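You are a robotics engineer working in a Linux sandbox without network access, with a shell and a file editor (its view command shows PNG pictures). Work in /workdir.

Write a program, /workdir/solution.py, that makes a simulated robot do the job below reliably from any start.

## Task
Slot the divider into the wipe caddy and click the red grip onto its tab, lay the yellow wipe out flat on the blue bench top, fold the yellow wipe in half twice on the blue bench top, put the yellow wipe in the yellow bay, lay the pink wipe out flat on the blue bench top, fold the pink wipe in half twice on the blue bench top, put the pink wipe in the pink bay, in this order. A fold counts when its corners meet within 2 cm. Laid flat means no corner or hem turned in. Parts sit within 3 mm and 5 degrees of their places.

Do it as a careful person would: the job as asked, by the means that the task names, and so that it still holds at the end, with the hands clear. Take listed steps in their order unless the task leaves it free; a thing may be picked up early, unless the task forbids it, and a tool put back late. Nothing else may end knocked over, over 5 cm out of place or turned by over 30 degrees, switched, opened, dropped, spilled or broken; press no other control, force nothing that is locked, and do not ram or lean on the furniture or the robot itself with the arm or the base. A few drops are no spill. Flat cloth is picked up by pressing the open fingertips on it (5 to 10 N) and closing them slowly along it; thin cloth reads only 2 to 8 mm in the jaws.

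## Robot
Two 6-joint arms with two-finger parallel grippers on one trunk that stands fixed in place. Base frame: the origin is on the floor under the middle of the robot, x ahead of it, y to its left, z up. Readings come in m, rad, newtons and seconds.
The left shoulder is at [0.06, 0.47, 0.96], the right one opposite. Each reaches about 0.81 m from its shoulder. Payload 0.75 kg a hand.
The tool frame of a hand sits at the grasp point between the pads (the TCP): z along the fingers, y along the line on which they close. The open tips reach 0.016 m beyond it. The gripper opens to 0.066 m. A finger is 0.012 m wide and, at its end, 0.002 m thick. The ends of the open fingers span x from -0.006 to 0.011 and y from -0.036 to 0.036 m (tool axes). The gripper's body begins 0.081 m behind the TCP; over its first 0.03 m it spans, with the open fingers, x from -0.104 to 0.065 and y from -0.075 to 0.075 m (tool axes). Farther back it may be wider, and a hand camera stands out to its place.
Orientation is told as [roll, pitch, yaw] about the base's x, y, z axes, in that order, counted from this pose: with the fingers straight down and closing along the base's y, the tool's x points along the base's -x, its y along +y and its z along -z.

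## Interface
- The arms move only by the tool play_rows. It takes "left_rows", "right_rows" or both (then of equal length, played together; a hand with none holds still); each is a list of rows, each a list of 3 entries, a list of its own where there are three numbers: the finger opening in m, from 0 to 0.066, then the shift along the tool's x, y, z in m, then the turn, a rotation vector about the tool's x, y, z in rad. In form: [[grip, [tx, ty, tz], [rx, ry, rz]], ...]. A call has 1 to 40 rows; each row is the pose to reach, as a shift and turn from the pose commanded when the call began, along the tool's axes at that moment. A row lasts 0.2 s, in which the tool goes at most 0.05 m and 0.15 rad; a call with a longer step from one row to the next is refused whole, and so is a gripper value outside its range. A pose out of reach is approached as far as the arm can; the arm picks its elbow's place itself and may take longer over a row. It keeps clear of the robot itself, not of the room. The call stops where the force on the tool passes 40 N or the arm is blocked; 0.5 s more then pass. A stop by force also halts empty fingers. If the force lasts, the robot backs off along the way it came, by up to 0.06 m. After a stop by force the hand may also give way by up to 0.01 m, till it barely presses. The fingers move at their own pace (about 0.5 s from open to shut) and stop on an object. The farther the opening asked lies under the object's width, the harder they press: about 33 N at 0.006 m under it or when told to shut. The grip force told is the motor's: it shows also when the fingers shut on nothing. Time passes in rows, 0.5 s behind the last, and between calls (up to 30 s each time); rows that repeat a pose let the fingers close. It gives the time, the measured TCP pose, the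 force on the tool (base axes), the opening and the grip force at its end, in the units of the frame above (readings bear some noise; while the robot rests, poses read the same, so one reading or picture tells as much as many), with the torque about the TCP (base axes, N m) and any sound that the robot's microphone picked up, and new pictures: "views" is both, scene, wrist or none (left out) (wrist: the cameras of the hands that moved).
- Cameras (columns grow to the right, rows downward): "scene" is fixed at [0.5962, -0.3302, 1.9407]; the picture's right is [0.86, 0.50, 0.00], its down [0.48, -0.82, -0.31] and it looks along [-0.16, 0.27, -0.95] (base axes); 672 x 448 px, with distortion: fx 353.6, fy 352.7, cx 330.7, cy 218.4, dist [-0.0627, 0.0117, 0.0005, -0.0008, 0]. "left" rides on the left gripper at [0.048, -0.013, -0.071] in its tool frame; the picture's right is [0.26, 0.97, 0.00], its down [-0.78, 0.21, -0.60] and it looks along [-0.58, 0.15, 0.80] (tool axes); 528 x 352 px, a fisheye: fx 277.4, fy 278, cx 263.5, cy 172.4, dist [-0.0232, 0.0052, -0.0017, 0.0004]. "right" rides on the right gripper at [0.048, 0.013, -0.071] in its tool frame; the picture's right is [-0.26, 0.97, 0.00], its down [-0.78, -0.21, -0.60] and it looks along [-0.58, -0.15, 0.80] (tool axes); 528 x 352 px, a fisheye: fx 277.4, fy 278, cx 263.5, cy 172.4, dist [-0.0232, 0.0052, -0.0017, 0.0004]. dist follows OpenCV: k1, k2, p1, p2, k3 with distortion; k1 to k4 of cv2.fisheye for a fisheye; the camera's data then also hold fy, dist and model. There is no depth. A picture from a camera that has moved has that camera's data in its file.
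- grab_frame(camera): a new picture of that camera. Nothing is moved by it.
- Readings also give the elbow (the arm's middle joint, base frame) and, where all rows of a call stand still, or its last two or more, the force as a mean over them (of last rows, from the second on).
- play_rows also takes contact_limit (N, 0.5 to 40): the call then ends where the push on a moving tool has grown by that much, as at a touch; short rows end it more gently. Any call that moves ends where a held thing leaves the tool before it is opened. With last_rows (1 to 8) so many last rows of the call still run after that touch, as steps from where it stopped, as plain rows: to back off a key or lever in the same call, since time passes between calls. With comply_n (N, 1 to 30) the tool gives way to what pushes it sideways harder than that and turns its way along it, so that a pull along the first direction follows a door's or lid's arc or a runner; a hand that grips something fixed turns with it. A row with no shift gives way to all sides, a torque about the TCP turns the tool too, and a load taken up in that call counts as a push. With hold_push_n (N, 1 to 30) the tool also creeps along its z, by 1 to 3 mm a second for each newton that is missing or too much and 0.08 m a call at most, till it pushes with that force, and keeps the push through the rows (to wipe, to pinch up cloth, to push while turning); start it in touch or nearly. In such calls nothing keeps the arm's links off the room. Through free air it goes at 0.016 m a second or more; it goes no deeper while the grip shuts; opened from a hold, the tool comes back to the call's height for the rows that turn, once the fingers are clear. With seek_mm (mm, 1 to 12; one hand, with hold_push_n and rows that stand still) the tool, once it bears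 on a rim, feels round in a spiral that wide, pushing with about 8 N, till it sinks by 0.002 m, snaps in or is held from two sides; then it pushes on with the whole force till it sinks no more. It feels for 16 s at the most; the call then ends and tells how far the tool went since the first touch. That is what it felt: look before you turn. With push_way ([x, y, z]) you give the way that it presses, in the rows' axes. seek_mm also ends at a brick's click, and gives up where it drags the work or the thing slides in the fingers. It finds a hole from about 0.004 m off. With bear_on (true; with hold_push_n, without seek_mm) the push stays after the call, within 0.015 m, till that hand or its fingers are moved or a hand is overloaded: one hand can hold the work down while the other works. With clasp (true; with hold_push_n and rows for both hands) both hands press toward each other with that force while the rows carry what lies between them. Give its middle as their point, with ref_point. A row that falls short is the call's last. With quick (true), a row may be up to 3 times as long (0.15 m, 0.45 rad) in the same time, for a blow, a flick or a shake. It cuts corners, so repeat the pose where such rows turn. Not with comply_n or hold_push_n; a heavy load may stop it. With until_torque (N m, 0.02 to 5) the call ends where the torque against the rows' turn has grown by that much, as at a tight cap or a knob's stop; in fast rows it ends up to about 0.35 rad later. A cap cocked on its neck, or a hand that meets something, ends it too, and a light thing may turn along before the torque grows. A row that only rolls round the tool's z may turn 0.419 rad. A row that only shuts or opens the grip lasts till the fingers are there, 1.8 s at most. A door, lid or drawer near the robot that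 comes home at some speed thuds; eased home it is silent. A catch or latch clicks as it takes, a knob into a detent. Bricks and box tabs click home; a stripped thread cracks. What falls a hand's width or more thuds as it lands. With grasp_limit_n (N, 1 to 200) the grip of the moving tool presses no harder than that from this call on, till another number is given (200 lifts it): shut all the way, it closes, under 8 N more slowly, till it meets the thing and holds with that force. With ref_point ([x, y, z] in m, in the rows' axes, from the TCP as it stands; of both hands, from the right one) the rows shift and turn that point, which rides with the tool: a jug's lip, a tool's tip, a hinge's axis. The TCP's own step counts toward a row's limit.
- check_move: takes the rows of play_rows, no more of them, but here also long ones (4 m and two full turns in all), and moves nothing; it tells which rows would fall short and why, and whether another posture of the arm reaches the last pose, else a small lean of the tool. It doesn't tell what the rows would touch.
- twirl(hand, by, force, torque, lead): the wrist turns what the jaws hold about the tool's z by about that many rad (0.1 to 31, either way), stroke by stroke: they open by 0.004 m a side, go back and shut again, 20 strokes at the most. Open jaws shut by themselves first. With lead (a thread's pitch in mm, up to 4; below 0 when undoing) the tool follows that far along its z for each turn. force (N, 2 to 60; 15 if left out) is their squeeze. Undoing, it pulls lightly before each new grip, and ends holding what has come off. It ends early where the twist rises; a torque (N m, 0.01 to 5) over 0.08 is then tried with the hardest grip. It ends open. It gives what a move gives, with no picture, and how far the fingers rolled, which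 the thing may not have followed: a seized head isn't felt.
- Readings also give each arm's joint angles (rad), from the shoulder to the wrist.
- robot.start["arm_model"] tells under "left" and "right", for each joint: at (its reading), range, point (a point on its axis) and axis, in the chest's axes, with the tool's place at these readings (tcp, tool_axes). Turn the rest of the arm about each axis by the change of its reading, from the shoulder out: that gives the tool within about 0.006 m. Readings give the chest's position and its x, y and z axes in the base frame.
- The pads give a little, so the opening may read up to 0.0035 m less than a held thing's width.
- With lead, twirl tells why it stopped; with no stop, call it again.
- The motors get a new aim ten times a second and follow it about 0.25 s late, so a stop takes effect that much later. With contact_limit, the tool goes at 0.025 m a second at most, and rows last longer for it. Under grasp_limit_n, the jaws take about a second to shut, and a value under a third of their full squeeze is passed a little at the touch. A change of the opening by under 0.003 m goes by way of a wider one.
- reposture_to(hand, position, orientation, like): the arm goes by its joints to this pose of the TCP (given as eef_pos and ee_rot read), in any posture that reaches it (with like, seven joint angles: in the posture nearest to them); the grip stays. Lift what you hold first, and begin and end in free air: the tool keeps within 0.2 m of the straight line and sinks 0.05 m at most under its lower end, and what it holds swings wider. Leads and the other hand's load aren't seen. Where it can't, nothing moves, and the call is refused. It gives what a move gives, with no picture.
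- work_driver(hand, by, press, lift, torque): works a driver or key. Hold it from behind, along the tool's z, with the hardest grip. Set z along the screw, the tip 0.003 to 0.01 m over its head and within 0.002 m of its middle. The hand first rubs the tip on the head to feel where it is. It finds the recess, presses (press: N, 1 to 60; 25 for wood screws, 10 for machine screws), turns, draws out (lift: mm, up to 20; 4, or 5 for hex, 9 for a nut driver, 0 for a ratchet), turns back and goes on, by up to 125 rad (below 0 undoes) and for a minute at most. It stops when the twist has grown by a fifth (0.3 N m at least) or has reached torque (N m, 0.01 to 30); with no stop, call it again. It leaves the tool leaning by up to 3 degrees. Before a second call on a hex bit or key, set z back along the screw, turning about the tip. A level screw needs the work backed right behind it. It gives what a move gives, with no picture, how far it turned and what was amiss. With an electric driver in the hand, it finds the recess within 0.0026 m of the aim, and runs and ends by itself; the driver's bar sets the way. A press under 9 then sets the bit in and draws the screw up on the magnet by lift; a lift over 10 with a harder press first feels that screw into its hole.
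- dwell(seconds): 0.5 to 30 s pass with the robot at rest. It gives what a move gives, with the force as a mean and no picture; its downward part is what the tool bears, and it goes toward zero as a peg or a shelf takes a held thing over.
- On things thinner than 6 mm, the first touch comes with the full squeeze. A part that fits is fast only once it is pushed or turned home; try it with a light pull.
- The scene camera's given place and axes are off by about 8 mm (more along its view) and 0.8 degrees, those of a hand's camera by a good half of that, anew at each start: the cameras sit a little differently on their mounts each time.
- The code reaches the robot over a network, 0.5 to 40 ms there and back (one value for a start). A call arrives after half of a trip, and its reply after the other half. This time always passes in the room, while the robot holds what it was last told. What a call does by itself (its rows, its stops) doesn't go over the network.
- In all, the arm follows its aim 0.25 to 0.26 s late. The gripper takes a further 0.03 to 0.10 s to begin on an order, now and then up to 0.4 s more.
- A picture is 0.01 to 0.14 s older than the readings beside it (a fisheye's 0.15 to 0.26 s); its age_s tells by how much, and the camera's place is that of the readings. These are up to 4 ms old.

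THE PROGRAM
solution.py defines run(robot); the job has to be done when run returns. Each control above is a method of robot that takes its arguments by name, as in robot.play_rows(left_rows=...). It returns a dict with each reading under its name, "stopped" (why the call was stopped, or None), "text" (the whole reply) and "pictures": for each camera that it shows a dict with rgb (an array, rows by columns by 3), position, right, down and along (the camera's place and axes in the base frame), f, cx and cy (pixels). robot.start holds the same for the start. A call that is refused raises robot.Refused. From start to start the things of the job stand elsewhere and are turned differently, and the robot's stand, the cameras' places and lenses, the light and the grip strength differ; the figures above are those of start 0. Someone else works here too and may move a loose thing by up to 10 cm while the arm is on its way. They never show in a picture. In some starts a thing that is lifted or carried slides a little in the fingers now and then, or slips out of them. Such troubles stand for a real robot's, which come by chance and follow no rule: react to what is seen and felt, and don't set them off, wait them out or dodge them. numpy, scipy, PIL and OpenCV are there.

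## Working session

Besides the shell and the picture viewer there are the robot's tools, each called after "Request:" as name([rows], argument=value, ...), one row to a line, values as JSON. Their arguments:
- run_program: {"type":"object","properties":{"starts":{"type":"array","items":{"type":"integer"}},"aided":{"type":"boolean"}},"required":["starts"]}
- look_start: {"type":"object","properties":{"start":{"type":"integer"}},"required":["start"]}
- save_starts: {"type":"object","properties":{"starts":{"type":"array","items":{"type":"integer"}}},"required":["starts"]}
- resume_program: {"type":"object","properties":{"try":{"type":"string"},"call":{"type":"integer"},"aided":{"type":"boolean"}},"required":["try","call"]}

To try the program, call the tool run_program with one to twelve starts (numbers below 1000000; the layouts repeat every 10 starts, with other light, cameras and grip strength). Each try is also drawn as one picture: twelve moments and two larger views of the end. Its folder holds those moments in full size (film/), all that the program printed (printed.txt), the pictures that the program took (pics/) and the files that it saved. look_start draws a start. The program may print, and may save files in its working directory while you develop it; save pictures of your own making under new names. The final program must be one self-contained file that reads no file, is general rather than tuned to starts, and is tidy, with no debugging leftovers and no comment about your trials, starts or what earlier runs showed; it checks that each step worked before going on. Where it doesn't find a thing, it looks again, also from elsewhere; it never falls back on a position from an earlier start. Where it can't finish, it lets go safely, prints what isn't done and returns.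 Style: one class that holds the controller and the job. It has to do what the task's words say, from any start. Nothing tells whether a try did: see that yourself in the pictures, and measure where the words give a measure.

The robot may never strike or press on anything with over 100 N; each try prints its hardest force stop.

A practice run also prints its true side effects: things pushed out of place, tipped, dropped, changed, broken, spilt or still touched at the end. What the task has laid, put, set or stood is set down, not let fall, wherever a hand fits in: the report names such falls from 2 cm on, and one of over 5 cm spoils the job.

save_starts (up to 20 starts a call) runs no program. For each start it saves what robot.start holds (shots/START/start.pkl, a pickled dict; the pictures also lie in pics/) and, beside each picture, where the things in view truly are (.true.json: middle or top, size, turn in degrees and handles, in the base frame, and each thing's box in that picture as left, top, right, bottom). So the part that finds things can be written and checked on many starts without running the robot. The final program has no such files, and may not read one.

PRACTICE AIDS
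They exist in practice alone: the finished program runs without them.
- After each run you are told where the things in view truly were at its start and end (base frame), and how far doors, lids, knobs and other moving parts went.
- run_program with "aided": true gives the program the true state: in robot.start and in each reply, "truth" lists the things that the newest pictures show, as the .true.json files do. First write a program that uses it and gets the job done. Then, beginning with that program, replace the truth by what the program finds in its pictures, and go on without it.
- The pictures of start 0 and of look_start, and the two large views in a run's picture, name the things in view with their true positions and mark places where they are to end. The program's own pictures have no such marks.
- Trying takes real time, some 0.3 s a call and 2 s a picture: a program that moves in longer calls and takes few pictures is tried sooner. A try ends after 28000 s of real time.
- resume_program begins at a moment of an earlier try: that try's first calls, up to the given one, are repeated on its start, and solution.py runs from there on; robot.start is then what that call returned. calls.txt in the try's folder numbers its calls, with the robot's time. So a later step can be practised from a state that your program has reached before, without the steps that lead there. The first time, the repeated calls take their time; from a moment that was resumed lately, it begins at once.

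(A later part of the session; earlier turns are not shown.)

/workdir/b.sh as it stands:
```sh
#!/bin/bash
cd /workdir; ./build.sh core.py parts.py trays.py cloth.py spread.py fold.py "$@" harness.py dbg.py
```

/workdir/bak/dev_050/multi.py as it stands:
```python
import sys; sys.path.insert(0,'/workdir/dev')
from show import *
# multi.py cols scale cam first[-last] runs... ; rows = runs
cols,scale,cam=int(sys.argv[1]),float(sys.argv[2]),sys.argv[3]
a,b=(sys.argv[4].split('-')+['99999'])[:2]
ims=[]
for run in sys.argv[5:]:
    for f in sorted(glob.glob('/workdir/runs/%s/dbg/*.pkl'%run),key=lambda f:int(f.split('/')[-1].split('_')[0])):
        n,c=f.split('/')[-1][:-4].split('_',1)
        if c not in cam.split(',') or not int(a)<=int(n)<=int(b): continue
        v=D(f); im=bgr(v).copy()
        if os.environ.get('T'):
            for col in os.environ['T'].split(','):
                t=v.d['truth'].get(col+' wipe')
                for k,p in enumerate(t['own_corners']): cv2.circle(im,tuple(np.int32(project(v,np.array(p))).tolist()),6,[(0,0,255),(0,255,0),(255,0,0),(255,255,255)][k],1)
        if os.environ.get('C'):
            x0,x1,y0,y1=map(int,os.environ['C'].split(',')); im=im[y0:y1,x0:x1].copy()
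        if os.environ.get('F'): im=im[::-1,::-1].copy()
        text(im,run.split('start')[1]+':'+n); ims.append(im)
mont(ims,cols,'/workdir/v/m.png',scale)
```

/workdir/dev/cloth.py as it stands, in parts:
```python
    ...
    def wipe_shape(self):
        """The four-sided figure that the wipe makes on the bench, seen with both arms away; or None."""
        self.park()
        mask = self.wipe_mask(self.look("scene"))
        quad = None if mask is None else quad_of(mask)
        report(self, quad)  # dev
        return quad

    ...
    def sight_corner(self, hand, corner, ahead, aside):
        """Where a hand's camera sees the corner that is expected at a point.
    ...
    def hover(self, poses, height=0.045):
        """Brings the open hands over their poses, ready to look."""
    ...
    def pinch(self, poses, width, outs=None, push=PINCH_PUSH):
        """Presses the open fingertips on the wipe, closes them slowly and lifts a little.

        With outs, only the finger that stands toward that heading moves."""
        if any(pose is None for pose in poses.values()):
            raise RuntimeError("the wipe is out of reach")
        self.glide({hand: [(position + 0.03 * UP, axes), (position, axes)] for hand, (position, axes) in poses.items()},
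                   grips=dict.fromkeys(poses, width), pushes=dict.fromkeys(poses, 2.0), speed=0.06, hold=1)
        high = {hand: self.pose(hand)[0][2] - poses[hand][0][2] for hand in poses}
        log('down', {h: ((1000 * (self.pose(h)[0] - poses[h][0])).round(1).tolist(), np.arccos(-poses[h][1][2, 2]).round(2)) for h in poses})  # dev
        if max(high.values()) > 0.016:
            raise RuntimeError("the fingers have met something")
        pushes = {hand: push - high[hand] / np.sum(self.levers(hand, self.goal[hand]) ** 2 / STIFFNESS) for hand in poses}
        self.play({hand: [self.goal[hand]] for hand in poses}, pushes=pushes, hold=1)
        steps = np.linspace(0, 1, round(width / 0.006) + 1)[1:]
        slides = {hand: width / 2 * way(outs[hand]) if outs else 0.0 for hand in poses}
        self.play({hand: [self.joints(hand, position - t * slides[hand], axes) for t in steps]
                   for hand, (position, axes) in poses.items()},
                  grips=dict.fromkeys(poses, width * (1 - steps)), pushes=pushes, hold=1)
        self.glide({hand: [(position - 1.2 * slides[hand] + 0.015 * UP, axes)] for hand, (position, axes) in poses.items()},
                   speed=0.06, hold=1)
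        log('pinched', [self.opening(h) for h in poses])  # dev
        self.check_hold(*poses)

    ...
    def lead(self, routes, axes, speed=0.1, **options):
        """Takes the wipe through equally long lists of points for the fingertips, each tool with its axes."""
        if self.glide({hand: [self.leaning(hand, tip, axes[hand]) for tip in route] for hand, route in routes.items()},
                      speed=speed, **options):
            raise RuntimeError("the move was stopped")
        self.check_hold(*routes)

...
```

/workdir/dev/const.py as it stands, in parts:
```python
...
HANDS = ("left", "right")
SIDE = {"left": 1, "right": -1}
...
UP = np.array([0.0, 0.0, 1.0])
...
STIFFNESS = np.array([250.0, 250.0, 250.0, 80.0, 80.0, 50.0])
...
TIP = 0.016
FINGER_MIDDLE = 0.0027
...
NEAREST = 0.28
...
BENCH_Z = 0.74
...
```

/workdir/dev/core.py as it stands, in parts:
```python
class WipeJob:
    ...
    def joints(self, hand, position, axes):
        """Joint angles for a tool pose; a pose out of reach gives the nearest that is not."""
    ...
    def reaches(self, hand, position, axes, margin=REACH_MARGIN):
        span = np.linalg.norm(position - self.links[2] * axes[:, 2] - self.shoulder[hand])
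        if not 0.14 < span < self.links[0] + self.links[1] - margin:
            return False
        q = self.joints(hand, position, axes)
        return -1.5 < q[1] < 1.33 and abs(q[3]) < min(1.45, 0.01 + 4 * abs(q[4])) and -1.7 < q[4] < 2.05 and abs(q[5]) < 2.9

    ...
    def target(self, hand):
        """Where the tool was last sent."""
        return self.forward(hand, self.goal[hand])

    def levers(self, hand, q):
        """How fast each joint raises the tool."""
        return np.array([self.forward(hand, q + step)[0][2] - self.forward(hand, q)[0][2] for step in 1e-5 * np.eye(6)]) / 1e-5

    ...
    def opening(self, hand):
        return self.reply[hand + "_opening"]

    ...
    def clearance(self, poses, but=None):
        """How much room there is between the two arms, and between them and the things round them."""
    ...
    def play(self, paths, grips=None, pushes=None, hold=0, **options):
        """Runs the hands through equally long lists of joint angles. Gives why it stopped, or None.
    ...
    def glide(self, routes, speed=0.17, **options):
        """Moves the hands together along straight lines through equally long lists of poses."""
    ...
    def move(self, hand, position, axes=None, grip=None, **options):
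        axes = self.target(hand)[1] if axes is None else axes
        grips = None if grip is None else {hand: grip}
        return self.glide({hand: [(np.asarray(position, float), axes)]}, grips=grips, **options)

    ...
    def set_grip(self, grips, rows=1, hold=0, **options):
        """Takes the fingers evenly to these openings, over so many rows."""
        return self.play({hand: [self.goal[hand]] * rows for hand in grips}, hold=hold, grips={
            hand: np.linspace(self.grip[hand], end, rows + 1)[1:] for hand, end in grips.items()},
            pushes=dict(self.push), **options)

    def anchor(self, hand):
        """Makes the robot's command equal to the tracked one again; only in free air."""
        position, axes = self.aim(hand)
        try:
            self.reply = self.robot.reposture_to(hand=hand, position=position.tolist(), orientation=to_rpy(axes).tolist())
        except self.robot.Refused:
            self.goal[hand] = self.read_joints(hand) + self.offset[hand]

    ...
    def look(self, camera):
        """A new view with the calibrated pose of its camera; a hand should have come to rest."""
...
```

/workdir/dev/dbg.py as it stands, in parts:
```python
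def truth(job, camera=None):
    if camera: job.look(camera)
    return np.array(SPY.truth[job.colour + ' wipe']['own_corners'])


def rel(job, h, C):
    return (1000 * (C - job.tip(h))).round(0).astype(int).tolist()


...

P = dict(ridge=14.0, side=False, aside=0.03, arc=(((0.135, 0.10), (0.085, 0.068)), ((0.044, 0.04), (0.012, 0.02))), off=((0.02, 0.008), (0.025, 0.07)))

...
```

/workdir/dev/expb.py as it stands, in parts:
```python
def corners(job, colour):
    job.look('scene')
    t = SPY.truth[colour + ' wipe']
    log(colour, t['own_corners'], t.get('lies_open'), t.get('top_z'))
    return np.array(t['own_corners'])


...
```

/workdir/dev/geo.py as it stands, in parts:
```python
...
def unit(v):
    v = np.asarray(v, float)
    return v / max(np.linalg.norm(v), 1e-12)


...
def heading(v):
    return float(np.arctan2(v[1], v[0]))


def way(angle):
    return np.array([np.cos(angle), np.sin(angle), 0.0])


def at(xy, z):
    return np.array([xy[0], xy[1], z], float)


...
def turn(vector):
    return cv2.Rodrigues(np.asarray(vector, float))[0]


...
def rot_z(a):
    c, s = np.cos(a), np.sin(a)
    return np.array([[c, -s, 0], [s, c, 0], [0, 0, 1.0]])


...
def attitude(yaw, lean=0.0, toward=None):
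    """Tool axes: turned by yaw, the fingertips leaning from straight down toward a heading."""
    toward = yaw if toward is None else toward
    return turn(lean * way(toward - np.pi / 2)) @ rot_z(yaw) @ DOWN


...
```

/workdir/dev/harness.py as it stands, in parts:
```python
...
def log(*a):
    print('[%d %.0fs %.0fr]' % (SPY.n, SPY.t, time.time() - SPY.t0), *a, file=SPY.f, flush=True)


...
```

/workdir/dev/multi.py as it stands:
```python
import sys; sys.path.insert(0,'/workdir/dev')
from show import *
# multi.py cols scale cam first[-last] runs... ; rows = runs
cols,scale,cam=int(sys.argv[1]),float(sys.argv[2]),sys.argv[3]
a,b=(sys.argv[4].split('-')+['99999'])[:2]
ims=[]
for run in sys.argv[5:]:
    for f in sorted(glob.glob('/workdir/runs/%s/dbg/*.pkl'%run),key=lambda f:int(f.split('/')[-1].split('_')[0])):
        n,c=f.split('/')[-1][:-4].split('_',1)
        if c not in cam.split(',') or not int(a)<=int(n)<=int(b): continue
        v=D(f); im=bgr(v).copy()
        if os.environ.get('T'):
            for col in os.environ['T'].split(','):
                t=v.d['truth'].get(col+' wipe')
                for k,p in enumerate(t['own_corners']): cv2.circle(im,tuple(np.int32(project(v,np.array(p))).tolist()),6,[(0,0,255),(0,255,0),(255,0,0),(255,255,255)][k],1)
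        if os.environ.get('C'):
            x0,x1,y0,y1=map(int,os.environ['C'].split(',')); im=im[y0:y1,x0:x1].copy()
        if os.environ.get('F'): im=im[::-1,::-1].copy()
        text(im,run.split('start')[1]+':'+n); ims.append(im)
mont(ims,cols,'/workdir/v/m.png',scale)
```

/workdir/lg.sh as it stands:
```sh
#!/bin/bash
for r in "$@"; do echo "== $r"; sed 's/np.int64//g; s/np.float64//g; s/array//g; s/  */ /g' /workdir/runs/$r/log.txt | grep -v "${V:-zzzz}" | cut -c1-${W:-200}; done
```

Request:
resume_program(try="066_start1", call=133, aided=true)

```text
start 1: the program ran to its end; ended at 271 s after 26 calls; force stops 0; side effects: wp pink tub was pushed out of place; wp yellow is still touched; picture: runs/071_start1/film.png
truly, at the start (base frame, m): divider middle [0.543, -0.45, 0.779], turned 6.0 degrees; red grip middle [0.417, -0.503, 0.751], turned -1.0 degrees; yellow wipe middle [0.339, 0.402, 0.763], its own corners [[0.313, 0.513, 0.745], [0.333, 0.418, 0.745], [0.443, 0.306, 0.77], [0.256, 0.418, 0.745]], 28% lying open; blue bench top top [0.51, 0.05, 0.74], turned -90.0 degrees; yellow bay top [0.355, -0.25, 0.744], turned -90.0 degrees; pink wipe middle [0.567, 0.41, 0.758], its own corners [[0.59, 0.487, 0.741], [0.525, 0.414, 0.741], [0.534, 0.272, 0.744], [0.682, 0.458, 0.741]], 32% lying open; pink bay top [0.555, -0.25, 0.744], turned -90.0 degrees; wipe caddy middle [0.455, -0.25, 0.76], turned -90.0 degrees; white wash tray middle [0.343, 0.409, 0.752], turned -81.0 degrees; black wash tray middle [0.498, 0.059, 0.752], turned -142.0 degrees
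truly, at the end (base frame, m): divider middle [0.543, -0.45, 0.779], turned 6.0 degrees; red grip middle [0.417, -0.503, 0.751], turned -1.0 degrees; yellow wipe middle [0.439, 0.003, 0.744], its own corners [[0.579, -0.06, 0.75], [0.328, -0.051, 0.789], [0.299, -0.069, 0.741], [0.584, -0.057, 0.744]], 49% lying open; blue bench top top [0.51, 0.05, 0.74], turned -90.0 degrees; yellow bay top [0.355, -0.25, 0.744], turned -90.0 degrees; pink wipe middle [0.567, 0.41, 0.758], its own corners [[0.59, 0.487, 0.741], [0.525, 0.414, 0.741], [0.534, 0.272, 0.744], [0.682, 0.458, 0.741]], 32% lying open; pink bay top [0.555, -0.25, 0.744], turned -90.0 degrees; wipe caddy middle [0.455, -0.25, 0.76], turned -90.0 degrees; white wash tray middle [0.343, 0.409, 0.752], turned -81.0 degrees; black wash tray middle [0.709, 0.058, 0.752], turned -90.0 degrees
```

```bash
cd /workdir; V='resumed\|CHECK\|STATE\|QUAD' ./lg.sh 071_start1; F=1 C=170,350,90,220 T=yellow python3 dev/multi.py 5 2.0 left 0 071_start1
```

```text
== 071_start1
[138 258s 9r] room 0.02667006766110444
[141 261s 15r] open 37.8 tip [-9.3 0.9 3. ] low,top [[8, 27, 1], [7, 27, 5]]
[143 262s 18r] open 33.7 tip [-7.5 0.6 2.6] low,top [[7, 27, 1], [6, 27, 5]]
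[145 263s 22r] open 29.9 tip [-5.6 0.3 2.3] low,top [[8, 28, 1], [7, 28, 6]]
[147 264s 25r] open 25.4 tip [-3.7 0.1 2.2] low,top [[10, 28, 1], [9, 28, 6]]
[149 265s 28r] open 19.1 tip [-11.6 -3.3 2. ] low,top [[14, 25, 1], [14, 24, 8]]
[151 266s 32r] open 14.6 tip [-19.1 -4.3 2. ] low,top [[4, 24, 1], [10, 12, 26]]
[153 268s 37r] open 9.8 tip [-22.8 -4.5 3. ] low,top [[7, 25, 1], [8, 14, 27]]
[155 269s 40r] open 4.8 tip [-24.7 -4.7 2.9] low,top [[8, 24, 1], [6, 13, 28]]
[157 270s 43r] open 1.8 tip [-25.8 -4.9 2.8] low,top [[7, 24, 1], [5, 12, 29]]
[159 271s 48r] open 1.7 tip [-34.2 0.6 22.1] low,top [[34, 28, 1], [4, 11, 49]]
```

View /workdir/v/m.png

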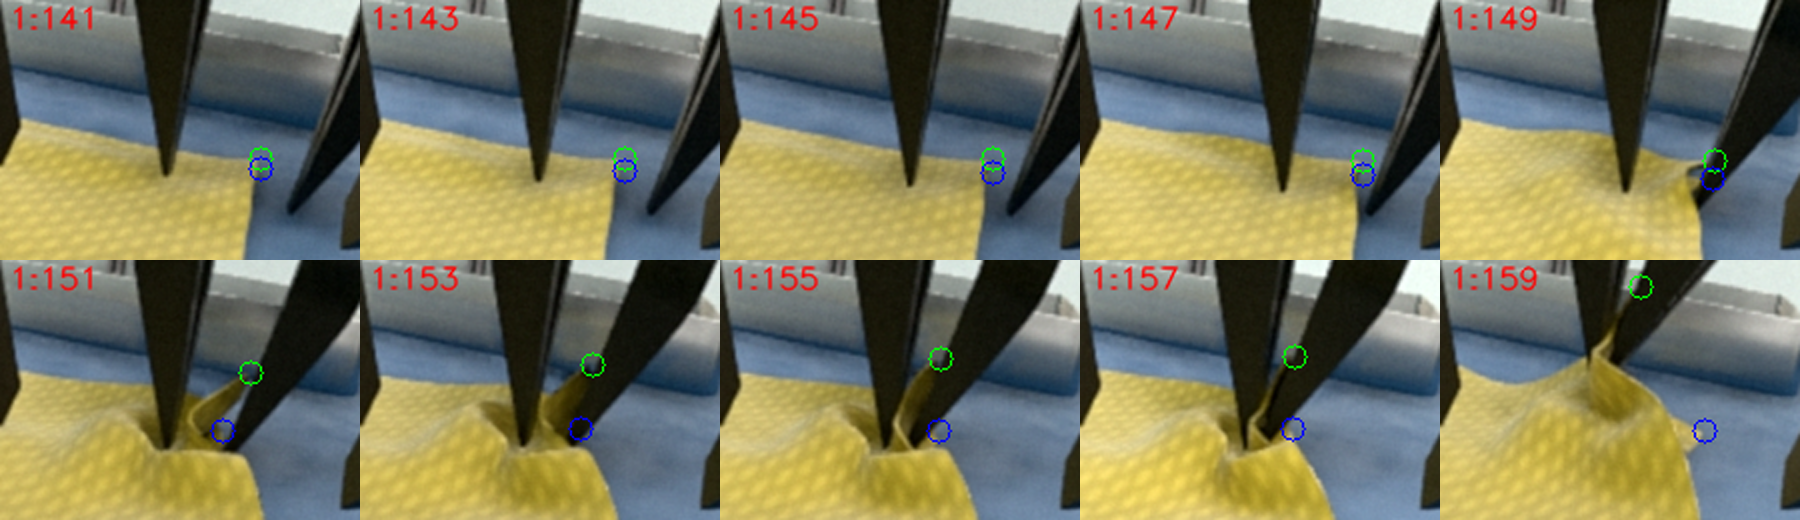

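```bash
cd /workdir; echo "watch(job, job.wipe_shape(), (0.03,0.008,0.002), push=16)" > cmd.txt
```

```text
(no output)
```

Request:
resume_program(try="066_start1", call=133, aided=true)

```text
start 1: the program ran to its end; ended at 273 s after 26 calls; force stops 0; side effects: wp pink tub was pushed out of place; wp yellow is still touched; picture: runs/072_start1/film.png
truly, at the start (base frame, m): divider middle [0.543, -0.45, 0.779], turned 6.0 degrees; red grip middle [0.417, -0.503, 0.751], turned -1.0 degrees; yellow wipe middle [0.339, 0.402, 0.763], its own corners [[0.313, 0.513, 0.745], [0.333, 0.418, 0.745], [0.443, 0.306, 0.77], [0.256, 0.418, 0.745]], 28% lying open; blue bench top top [0.51, 0.05, 0.74], turned -90.0 degrees; yellow bay top [0.355, -0.25, 0.744], turned -90.0 degrees; pink wipe middle [0.567, 0.41, 0.758], its own corners [[0.59, 0.487, 0.741], [0.525, 0.414, 0.741], [0.534, 0.272, 0.744], [0.682, 0.458, 0.741]], 32% lying open; pink bay top [0.555, -0.25, 0.744], turned -90.0 degrees; wipe caddy middle [0.455, -0.25, 0.76], turned -90.0 degrees; white wash tray middle [0.343, 0.409, 0.752], turned -81.0 degrees; black wash tray middle [0.498, 0.059, 0.752], turned -142.0 degrees
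truly, at the end (base frame, m): divider middle [0.543, -0.45, 0.779], turned 6.0 degrees; red grip middle [0.417, -0.503, 0.751], turned -1.0 degrees; yellow wipe middle [0.441, 0.004, 0.744], its own corners [[0.584, -0.057, 0.75], [0.333, -0.046, 0.8], [0.299, -0.068, 0.741], [0.588, -0.054, 0.744]], 49% lying open; blue bench top top [0.51, 0.05, 0.74], turned -90.0 degrees; yellow bay top [0.355, -0.25, 0.744], turned -90.0 degrees; pink wipe middle [0.567, 0.41, 0.758], its own corners [[0.59, 0.487, 0.741], [0.525, 0.414, 0.741], [0.534, 0.272, 0.744], [0.682, 0.458, 0.741]], 32% lying open; pink bay top [0.555, -0.25, 0.744], turned -90.0 degrees; wipe caddy middle [0.455, -0.25, 0.76], turned -90.0 degrees; white wash tray middle [0.343, 0.409, 0.752], turned -81.0 degrees; black wash tray middle [0.709, 0.058, 0.752], turned -90.0 degrees
```

```bash
cd /workdir; echo "watch(job, job.wipe_shape(), (0.032,0.008,0.002), push=16, aside=0, skew=0.785)" > cmd.txt
```

```text
(no output)
```

Request:
resume_program(try="066_start1", call=133, aided=true)

```text
start 1: the program ran to its end; ended at 273 s after 26 calls; force stops 0; side effects: wp pink tub was pushed out of place; wp yellow is still touched; picture: runs/073_start1/film.png
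truly, at the start (base frame, m): divider middle [0.543, -0.45, 0.779], turned 6.0 degrees; red grip middle [0.417, -0.503, 0.751], turned -1.0 degrees; yellow wipe middle [0.339, 0.402, 0.763], its own corners [[0.313, 0.513, 0.745], [0.333, 0.418, 0.745], [0.443, 0.306, 0.77], [0.256, 0.418, 0.745]], 28% lying open; blue bench top top [0.51, 0.05, 0.74], turned -90.0 degrees; yellow bay top [0.355, -0.25, 0.744], turned -90.0 degrees; pink wipe middle [0.567, 0.41, 0.758], its own corners [[0.59, 0.487, 0.741], [0.525, 0.414, 0.741], [0.534, 0.272, 0.744], [0.682, 0.458, 0.741]], 32% lying open; pink bay top [0.555, -0.25, 0.744], turned -90.0 degrees; wipe caddy middle [0.455, -0.25, 0.76], turned -90.0 degrees; white wash tray middle [0.343, 0.409, 0.752], turned -81.0 degrees; black wash tray middle [0.498, 0.059, 0.752], turned -142.0 degrees
truly, at the end (base frame, m): divider middle [0.543, -0.45, 0.779], turned 6.0 degrees; red grip middle [0.417, -0.503, 0.751], turned -1.0 degrees; yellow wipe middle [0.443, 0.008, 0.743], its own corners [[0.589, -0.053, 0.749], [0.32, -0.042, 0.762], [0.301, -0.068, 0.741], [0.593, -0.05, 0.744]], 51% lying open; blue bench top top [0.51, 0.05, 0.74], turned -90.0 degrees; yellow bay top [0.355, -0.25, 0.744], turned -90.0 degrees; pink wipe middle [0.567, 0.41, 0.758], its own corners [[0.59, 0.487, 0.741], [0.525, 0.414, 0.741], [0.534, 0.272, 0.744], [0.682, 0.458, 0.741]], 32% lying open; pink bay top [0.555, -0.25, 0.744], turned -90.0 degrees; wipe caddy middle [0.455, -0.25, 0.76], turned -90.0 degrees; black wash tray middle [0.709, 0.058, 0.752], turned -90.0 degrees; white wash tray middle [0.343, 0.409, 0.752], turned -81.0 degrees
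```

```bash
cd /workdir; V='resumed\|CHECK\|STATE\|QUAD' ./lg.sh 072_start1 073_start1 | cut -d']' -f2-; F=1 C=170,350,90,220 T=yellow python3 dev/multi.py 7 1.5 left 147 072_start1 073_start1
```

```text
== 072_start1
 room 0.026558052643476396
 open 37.7 tip [-9.7 0. 1.8] low,top [[7, 28, 1], [7, 27, 6]]
 open 34.6 tip [-8.8 -0.3 1.9] low,top [[9, 27, 1], [8, 27, 5]]
 open 28.3 tip [-12.5 -1.6 1.9] low,top [[12, 27, 1], [11, 27, 6]]
 open 23.2 tip [-15. -2.4 2.1] low,top [[13, 27, 1], [14, 24, 10]]
 open 17.3 tip [-19.2 -3.7 2.1] low,top [[11, 24, 1], [14, 22, 14]]
 open 13.3 tip [-21.9 -4.4 2.2] low,top [[9, 25, 1], [10, 18, 24]]
 open 9.4 tip [-24.4 -4.5 2.3] low,top [[-2, 24, 1], [7, 14, 28]]
 STOP stopped in row 2 (right hand): the held thing left the tool; the commanded pose is now the measured one
 open 3.8 tip [-26. -5.7 3. ] low,top [[4, 24, 1], [3, 10, 31]]
 open 1.8 tip [-25.8 -4.2 2.9] low,top [[5, 24, 1], [3, 10, 31]]
 open 1.8 tip [-36.5 -3.3 31.8] low,top [[36, 31, 1], [1, 10, 60]]
== 073_start1
 TEXT ["left hand out of reach, approached as far as the arm can: row 32 (row 32: the arm would meet the robot's body; short by 0.004 m and 0.0 rad)"]
 TEXT ["left hand out of reach, approached as far as the arm can: row 1 (row 1: the arm would meet the robot's body; short by 0.016 m and 0.017 rad)"]
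 room -0.00046843182876586675
 open 39.6 tip [-12.6 -0.2 2. ] low,top [[9, 1, 1], [8, 1, 5]]
 open 34.2 tip [-15. -1.1 2. ] low,top [[12, 0, 1], [11, 1, 6]]
 open 29.8 tip [-17.9 -1.1 2. ] low,top [[13, 0, 1], [13, 1, 6]]
 open 24.1 tip [-20.7 -1.4 2.5] low,top [[10, 0, 1], [10, 1, 6]]
 open 19.3 tip [-24.1 -1.6 2.3] low,top [[0, 0, 1], [8, -2, 6]]
 open 14.9 tip [-26.1 -1.9 2.6] low,top [[2, 0, 1], [6, -1, 5]]
 open 9.7 tip [-28.2 -2.1 2.7] low,top [[4, 0, 1], [3, -2, 4]]
 open 4.8 tip [-30.1 -1.9 2.7] low,top [[1, 0, 1], [1, -2, 4]]
 open 1.9 tip [-32.6 -1.9 2.9] low,top [[3, 0, 1], [0, -2, 4]]
 open 1.8 tip [-35.1 -1.9 20.6] low,top [[32, 2, 1], [0, -2, 22]]
```

View /workdir/v/m.png

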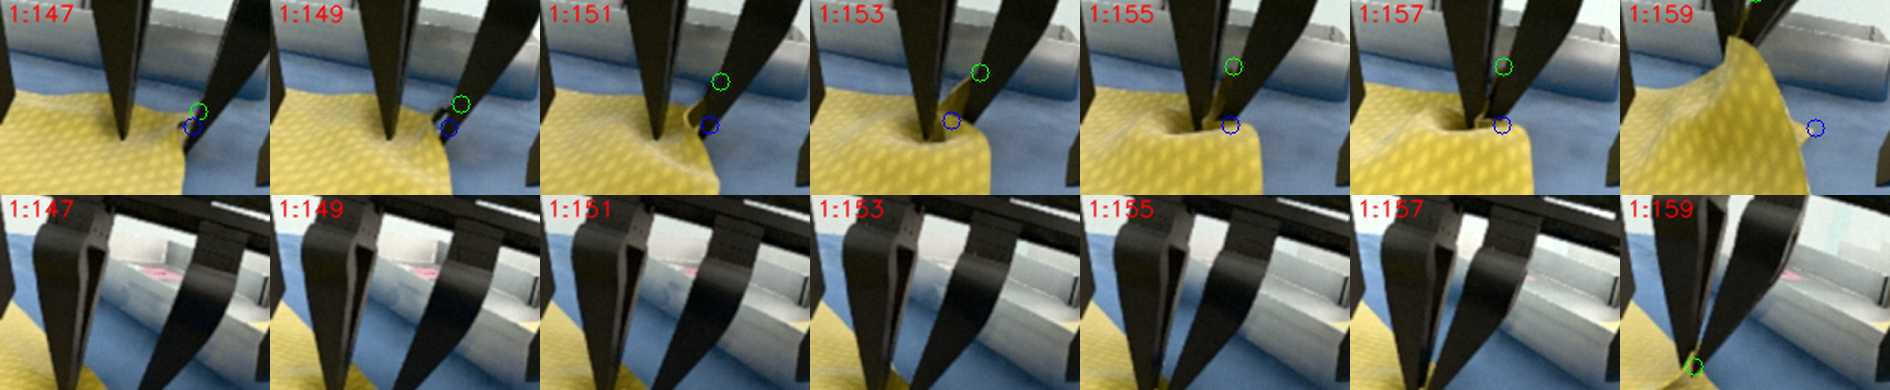

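```bash
cd /workdir; cat >> dev/expt.py <<'E'


def squeeze(self, hand, corner, out, depth, lean=0.0, push=5.0, width=0.046, yaw=None, shots=2):
    """corner: outline corner"""
    yaw = out + np.pi if yaw is None else yaw
    tip = at(corner, BENCH_Z) - depth * way(out)
    axes = attitude(yaw, lean, out + np.pi)
    low = min(([x, 0, TIP] for x in (-0.0021, 0.0075)), key=lambda p: (axes @ p)[2]) if abs(lean) > 0.15 else [FINGER_MIDDLE, 0, TIP]
    pose = position, axes = tip - axes @ low, axes
    log('reach', self.reaches(hand, *pose), 'room', self.clearance({hand: pose}))
    self.hover({hand: pose}, 0.03)
    self.glide({hand: [(position + 0.02 * UP, axes), pose]}, grips={hand: width}, pushes={hand: 2.0}, speed=0.06, hold=1)
    high = self.pose(hand)[0][2] - position[2]
    pushes = {hand: push - high / np.sum(self.levers(hand, self.goal[hand]) ** 2 / STIFFNESS)}
    self.play({hand: [self.goal[hand]]}, pushes=pushes, hold=1)
    C = truth(self); order = np.flatnonzero(np.linalg.norm(C - tip, axis=1) < 0.06); order = order[np.argsort(C[order, 2])]
    def tell():
        C = truth(self, hand); p, R = self.pose(hand); t = p + R @ low
        log('open %.1f' % (1000 * self.opening(hand)), 'tip', (1000 * (t - tip) @ rot_z(out)).round(1), 'low..top', (1000 * (C[order] - t) @ rot_z(out)).round().astype(int).tolist())
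    tell()
    for part in np.split(np.arange(1, 9) / 8, shots):
        self.play({hand: [self.goal[hand]] * len(part)}, grips={hand: width * (1 - part)}, pushes=pushes, hold=1)
        tell()
    self.move(hand, position - 0.015 * way(out) + 0.05 * UP, speed=0.06, hold=2)
    tell()
    return tell
E
./b.sh expt.py; echo "q=job.wipe_shape(); t=squeeze(job,'right',q.corners[0],q.outs[0],0.014); job.shift('right',[0.0,0.02,0.08],hold=2); t()" > cmd.txt
```

```text
(no output)
```

Request:
resume_program(try="066_start1", call=133, aided=true)

```text
start 1: the program ran to its end; ended at 266 s after 14 calls; force stops 0; side effects: wp pink tub was pushed out of place; wp yellow is still touched; picture: runs/074_start1/film.png
truly, at the start (base frame, m): divider middle [0.543, -0.45, 0.779], turned 6.0 degrees; red grip middle [0.417, -0.503, 0.751], turned -1.0 degrees; yellow wipe middle [0.339, 0.402, 0.763], its own corners [[0.313, 0.513, 0.745], [0.333, 0.418, 0.745], [0.443, 0.306, 0.77], [0.256, 0.418, 0.745]], 28% lying open; blue bench top top [0.51, 0.05, 0.74], turned -90.0 degrees; yellow bay top [0.355, -0.25, 0.744], turned -90.0 degrees; pink wipe middle [0.567, 0.41, 0.758], its own corners [[0.59, 0.487, 0.741], [0.525, 0.414, 0.741], [0.534, 0.272, 0.744], [0.682, 0.458, 0.741]], 32% lying open; pink bay top [0.555, -0.25, 0.744], turned -90.0 degrees; wipe caddy middle [0.455, -0.25, 0.76], turned -90.0 degrees; white wash tray middle [0.343, 0.409, 0.752], turned -81.0 degrees; black wash tray middle [0.498, 0.059, 0.752], turned -142.0 degrees
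truly, at the end (base frame, m): divider middle [0.543, -0.45, 0.779], turned 6.0 degrees; red grip middle [0.417, -0.503, 0.751], turned -1.0 degrees; yellow wipe middle [0.417, 0.005, 0.774], its own corners [[0.546, -0.066, 0.749], [0.324, -0.028, 0.887], [0.324, -0.028, 0.886], [0.55, -0.064, 0.744]], 37% lying open; blue bench top top [0.51, 0.05, 0.74], turned -90.0 degrees; yellow bay top [0.355, -0.25, 0.744], turned -90.0 degrees; pink wipe middle [0.567, 0.41, 0.758], its own corners [[0.59, 0.487, 0.741], [0.525, 0.414, 0.741], [0.534, 0.272, 0.744], [0.682, 0.458, 0.741]], 32% lying open; pink bay top [0.555, -0.25, 0.744], turned -90.0 degrees; wipe caddy middle [0.455, -0.25, 0.76], turned -90.0 degrees; white wash tray middle [0.343, 0.409, 0.752], turned -81.0 degrees; black wash tray middle [0.709, 0.058, 0.752], turned -90.0 degrees
```

```bash
cd /workdir; V='resumed\|CHECK\|STATE\|QUAD' ./lg.sh 074_start1 | cut -d']' -f2-; C=150,400,50,250 T=yellow python3 dev/multi.py 7 1.4 right 0 074_start1
```

```text
== 074_start1
 reach True room 0.0529681183373054
 open 46.0 tip [ 1.6 -0.6 0.5] low..top [[12, -2, 0], [11, -2, 4]]
 STOP stopped in row 5 (right hand): the held thing left the tool; the commanded pose is now the measured one
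 open 23.2 tip [ 2. -1.5 0.5] low..top [[8, -1, 5], [9, -1, 7]]
 open 1.9 tip [ 2.3 -1. 0.5] low..top [[0, -1, 10], [0, -1, 11]]
 open 1.8 tip [-18.8 -1.6 55.2] low..top [[0, -1, 10], [1, 0, 12]]
 open 1.8 tip [-32.5 -11.7 135.7] low..top [[0, -1, 10], [0, -1, 11]]
```

View /workdir/v/m.png

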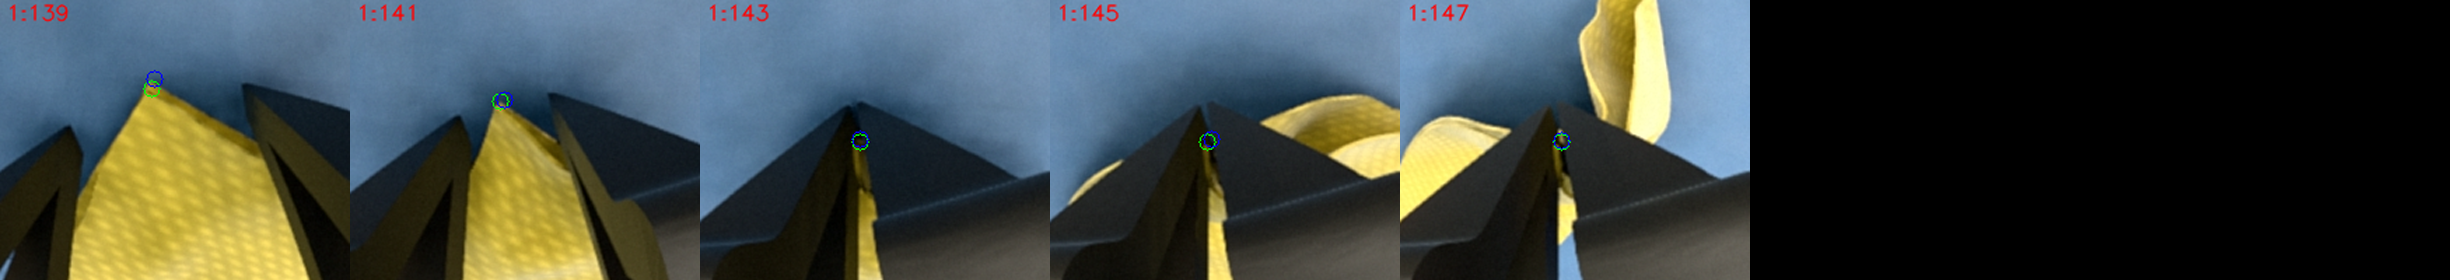

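```bash
cd /workdir; cat >> dev/expt.py <<'E'


def corner_pose(self, hand, corner, out, lean=0.0):
    for lean in np.arange(lean, 0.85, 0.02):
        axes = attitude(out + np.pi, lean)
        position = at(corner, BENCH_Z) - P['depth'] * way(out) - axes @ [FINGER_MIDDLE + min(lean, 0.25) * 0.01, 0, TIP]
        if self.reaches(hand, position, axes):
            return position, axes


def fold3(self, quad, lean=0.45, end=(0.35, 0.2), short=0.012, zend=0.012, opening=0.025, marks=None):
    near = {"right": 0, "left": 3}
    across = unit(quad.corners[3] - quad.corners[0])
    ahead = np.cross(across, UP)
    outs = {hand: heading(-ahead + SIDE[hand] * across) for hand in HANDS}
    poses = {hand: corner_pose(self, hand, quad.corners[near[hand]], outs[hand], lean) for hand in HANDS}
    log('room', self.clearance(poses))
    self.hover(poses, 0.035)
    poses = {hand: corner_pose(self, hand, self.sight_corner(hand, quad.corners[near[hand]], -ahead, SIDE[hand] * across), outs[hand], lean) for hand in HANDS}
    self.pinch(poses, 0.046, push=5.0)
    for h in HANDS: self.look(h)
    log('held', [rel(self, h, truth(self)) for h in HANDS])
    def axes(share):
        side, fore = np.interp(share, [0, 1], [0.707 * lean, end[0]]), np.interp(share, [0, 1], [-0.707 * lean, end[1]])
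        return {hand: turn(np.cross(UP, SIDE[hand] * side * across + fore * ahead)) @ attitude(heading(ahead) + SIDE[hand] * (2 * share - 1) * np.pi / 4) for hand in HANDS}
    tips = {hand: self.tip(hand) for hand in HANDS}
    tops = {hand: at(tips[hand], BENCH_Z + 0.125) - (tips[hand][0] - NEAREST) * ahead for hand in HANDS}
    self.lead({hand: [tops[hand]] for hand in HANDS}, axes(0.3), hold=2)
    log('room', self.clearance({h: self.target(h) for h in HANDS}))
    goals = {hand: tops[hand] + 0.205 * ahead + SIDE[hand] * 0.01 * across for hand in HANDS}
    for share, marks in marks or ((0.8, ((0.135, 0.095), (0.085, 0.063))), (1.0, ((0.044, 0.035), (short * 0.707, zend)))):
        goals = {hand: self.sight_corner(hand, goals[hand], ahead, SIDE[hand] * across) for hand in HANDS}
        self.lead({hand: [at(goals[hand], BENCH_Z + z) - SIDE[hand] * 0.707 * short * across - d * ahead for d, z in marks] for hand in HANDS}, axes(share), speed=0.08, hold=2)
        log('room', self.clearance({h: self.target(h) for h in HANDS}))
    for h in HANDS: self.look(h)
    log('laid', [rel(self, h, truth(self)) for h in HANDS], [(1000 * (self.pose(h)[0] - self.target(h)[0])).round() for h in HANDS])
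    self.set_grip(dict.fromkeys(HANDS, opening), rows=3, hold=1)
    self.glide({h: [(self.target(h)[0] + 0.06 * UP, self.target(h)[1])] for h in HANDS}, speed=0.08)
    for hand in HANDS: self.anchor(hand); self.look(hand)
    return self.wipe_shape()
E
python3 - <<'E'
s=open('/workdir/dev/cloth.py').read()
old=s[s.index("        steps = np.linspace(0, 1, round(width"):s.index("        self.glide({hand: [(position - 1.2 * slides")]
new='''        steps = np.linspace(0, 1, round(width / 0.006) + 1)[1:]
        slides = {hand: width / 2 * way(outs[hand]) if outs else 0.0 for hand in poses}
        while len(steps):
            stopped = self.play({hand: [self.joints(hand, position - t * slides[hand], axes) for t in steps]
                                 for hand, (position, axes) in poses.items()},
                                grips=dict.fromkeys(poses, width * (1 - steps)), pushes=pushes, hold=1)
            steps = steps[1:][width * (1 - steps[1:]) < max(map(self.opening, poses))] if stopped else []
'''
s=s.replace(old,new)
open('/workdir/dev/cloth.py','w').write(s)
s=open('/workdir/dev/dbg.py').read()
s=s.replace("P = dict(","P = dict(depth=0.014, ")
open('/workdir/dev/dbg.py','w').write(s)
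E
./b.sh expt.py; echo "fold3(job, job.wipe_shape())" > cmd.txt
```

```text
(no output)
```

Request:
resume_program(try="066_start1", call=133, aided=true)

```text
start 1: the program ran to its end; ended at 269 s after 14 calls; force stops 0; side effects: wp pink tub was pushed out of place; wp yellow is still touched; picture: runs/075_start1/film.png
truly, at the start (base frame, m): divider middle [0.543, -0.45, 0.779], turned 6.0 degrees; red grip middle [0.417, -0.503, 0.751], turned -1.0 degrees; yellow wipe middle [0.339, 0.402, 0.763], its own corners [[0.313, 0.513, 0.745], [0.333, 0.418, 0.745], [0.443, 0.306, 0.77], [0.256, 0.418, 0.745]], 28% lying open; blue bench top top [0.51, 0.05, 0.74], turned -90.0 degrees; yellow bay top [0.355, -0.25, 0.744], turned -90.0 degrees; pink wipe middle [0.567, 0.41, 0.758], its own corners [[0.59, 0.487, 0.741], [0.525, 0.414, 0.741], [0.534, 0.272, 0.744], [0.682, 0.458, 0.741]], 32% lying open; pink bay top [0.555, -0.25, 0.744], turned -90.0 degrees; wipe caddy middle [0.455, -0.25, 0.76], turned -90.0 degrees; white wash tray middle [0.343, 0.409, 0.752], turned -81.0 degrees; black wash tray middle [0.498, 0.059, 0.752], turned -142.0 degrees
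truly, at the end (base frame, m): divider middle [0.543, -0.45, 0.779], turned 6.0 degrees; red grip middle [0.417, -0.503, 0.751], turned -1.0 degrees; yellow wipe middle [0.36, 0.003, 0.781], its own corners [[0.48, -0.068, 0.749], [0.279, -0.056, 0.881], [0.263, -0.058, 0.872], [0.484, -0.065, 0.744]], 37% lying open; blue bench top top [0.51, 0.05, 0.74], turned -90.0 degrees; yellow bay top [0.355, -0.25, 0.744], turned -90.0 degrees; pink wipe middle [0.567, 0.41, 0.758], its own corners [[0.59, 0.487, 0.741], [0.525, 0.414, 0.741], [0.534, 0.272, 0.744], [0.682, 0.458, 0.741]], 32% lying open; pink bay top [0.555, -0.25, 0.744], turned -90.0 degrees; wipe caddy middle [0.455, -0.25, 0.76], turned -90.0 degrees; white wash tray middle [0.343, 0.409, 0.752], turned -81.0 degrees
```

```bash
cd /workdir; V='resumed\|CHECK' W=250 ./lg.sh 075_start1 | cut -d']' -f2-; T=yellow python3 dev/multi.py 4 0.85 right,left 0 075_start1
```

```text
== 075_start1
 STATE yellow [[589, -53, 9], [301, -68, 5], [300, -68, 1], [593, -50, 4]] open 0.51 top 11 sides [7, 288, 4, 294] xy 294 3d 294
 QUAD ([[302, -71], [596, -59], [584, 86], [297, 74]], 'sides', [295, 145, 287, 145], 'gaps', [4, 8, 3, 2], 'bends', [2, 1, 2, 1])
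 room 0.015067473668041953
 corner left 2 5 truth (2, [5, -146, 1])
 corner right 1 -1 truth (1, [0, 1, 5])
 down {'left': ([-2.9, -1.4, 1.6], (0.45)), 'right': ([0.2, -1.5, 2.0], (0.45))}
 pinched [0.0022, 0.0024]
 held [[[270, -119, -8], [-1, -123, 14], [-9, -130, 2], [274, -116, -14]], [[265, 2, -8], [-6, -2, 14], [-14, -9, 2], [269, 5, -14]]]
 room 0.034310403393733147
 Traceback (most recent call last):
 File "solution.py", line 2106, in run
 exec(open('/workdir/cmd.txt').read(), {**globals(), 'job': job, 'start': start})
 ~~~~^^^^^^^^^^^^^^^^^^^^^^^^^^^^^^^^^^^^^^^^^^^^^^^^^^^^^^^^^^^^^^^^^^^^^^^^^^^^
 File "<string>", line 1, in <module>
 File "solution.py", line 1947, in fold3
, ahead, SIDE[hand] * across) for hand in HANDS}
 ~~~~~~~~~~~~~~~~~^^^^^^^^^^^^^^^^^^^^^^^^^^^^^^^^^^^^^^^^^^^^^^^
 File "solution.py", line 1303, in sight_corner
 raise RuntimeError("the wipe's corner is not where it was")
RuntimeError: the wipe's corner is not where it was
```

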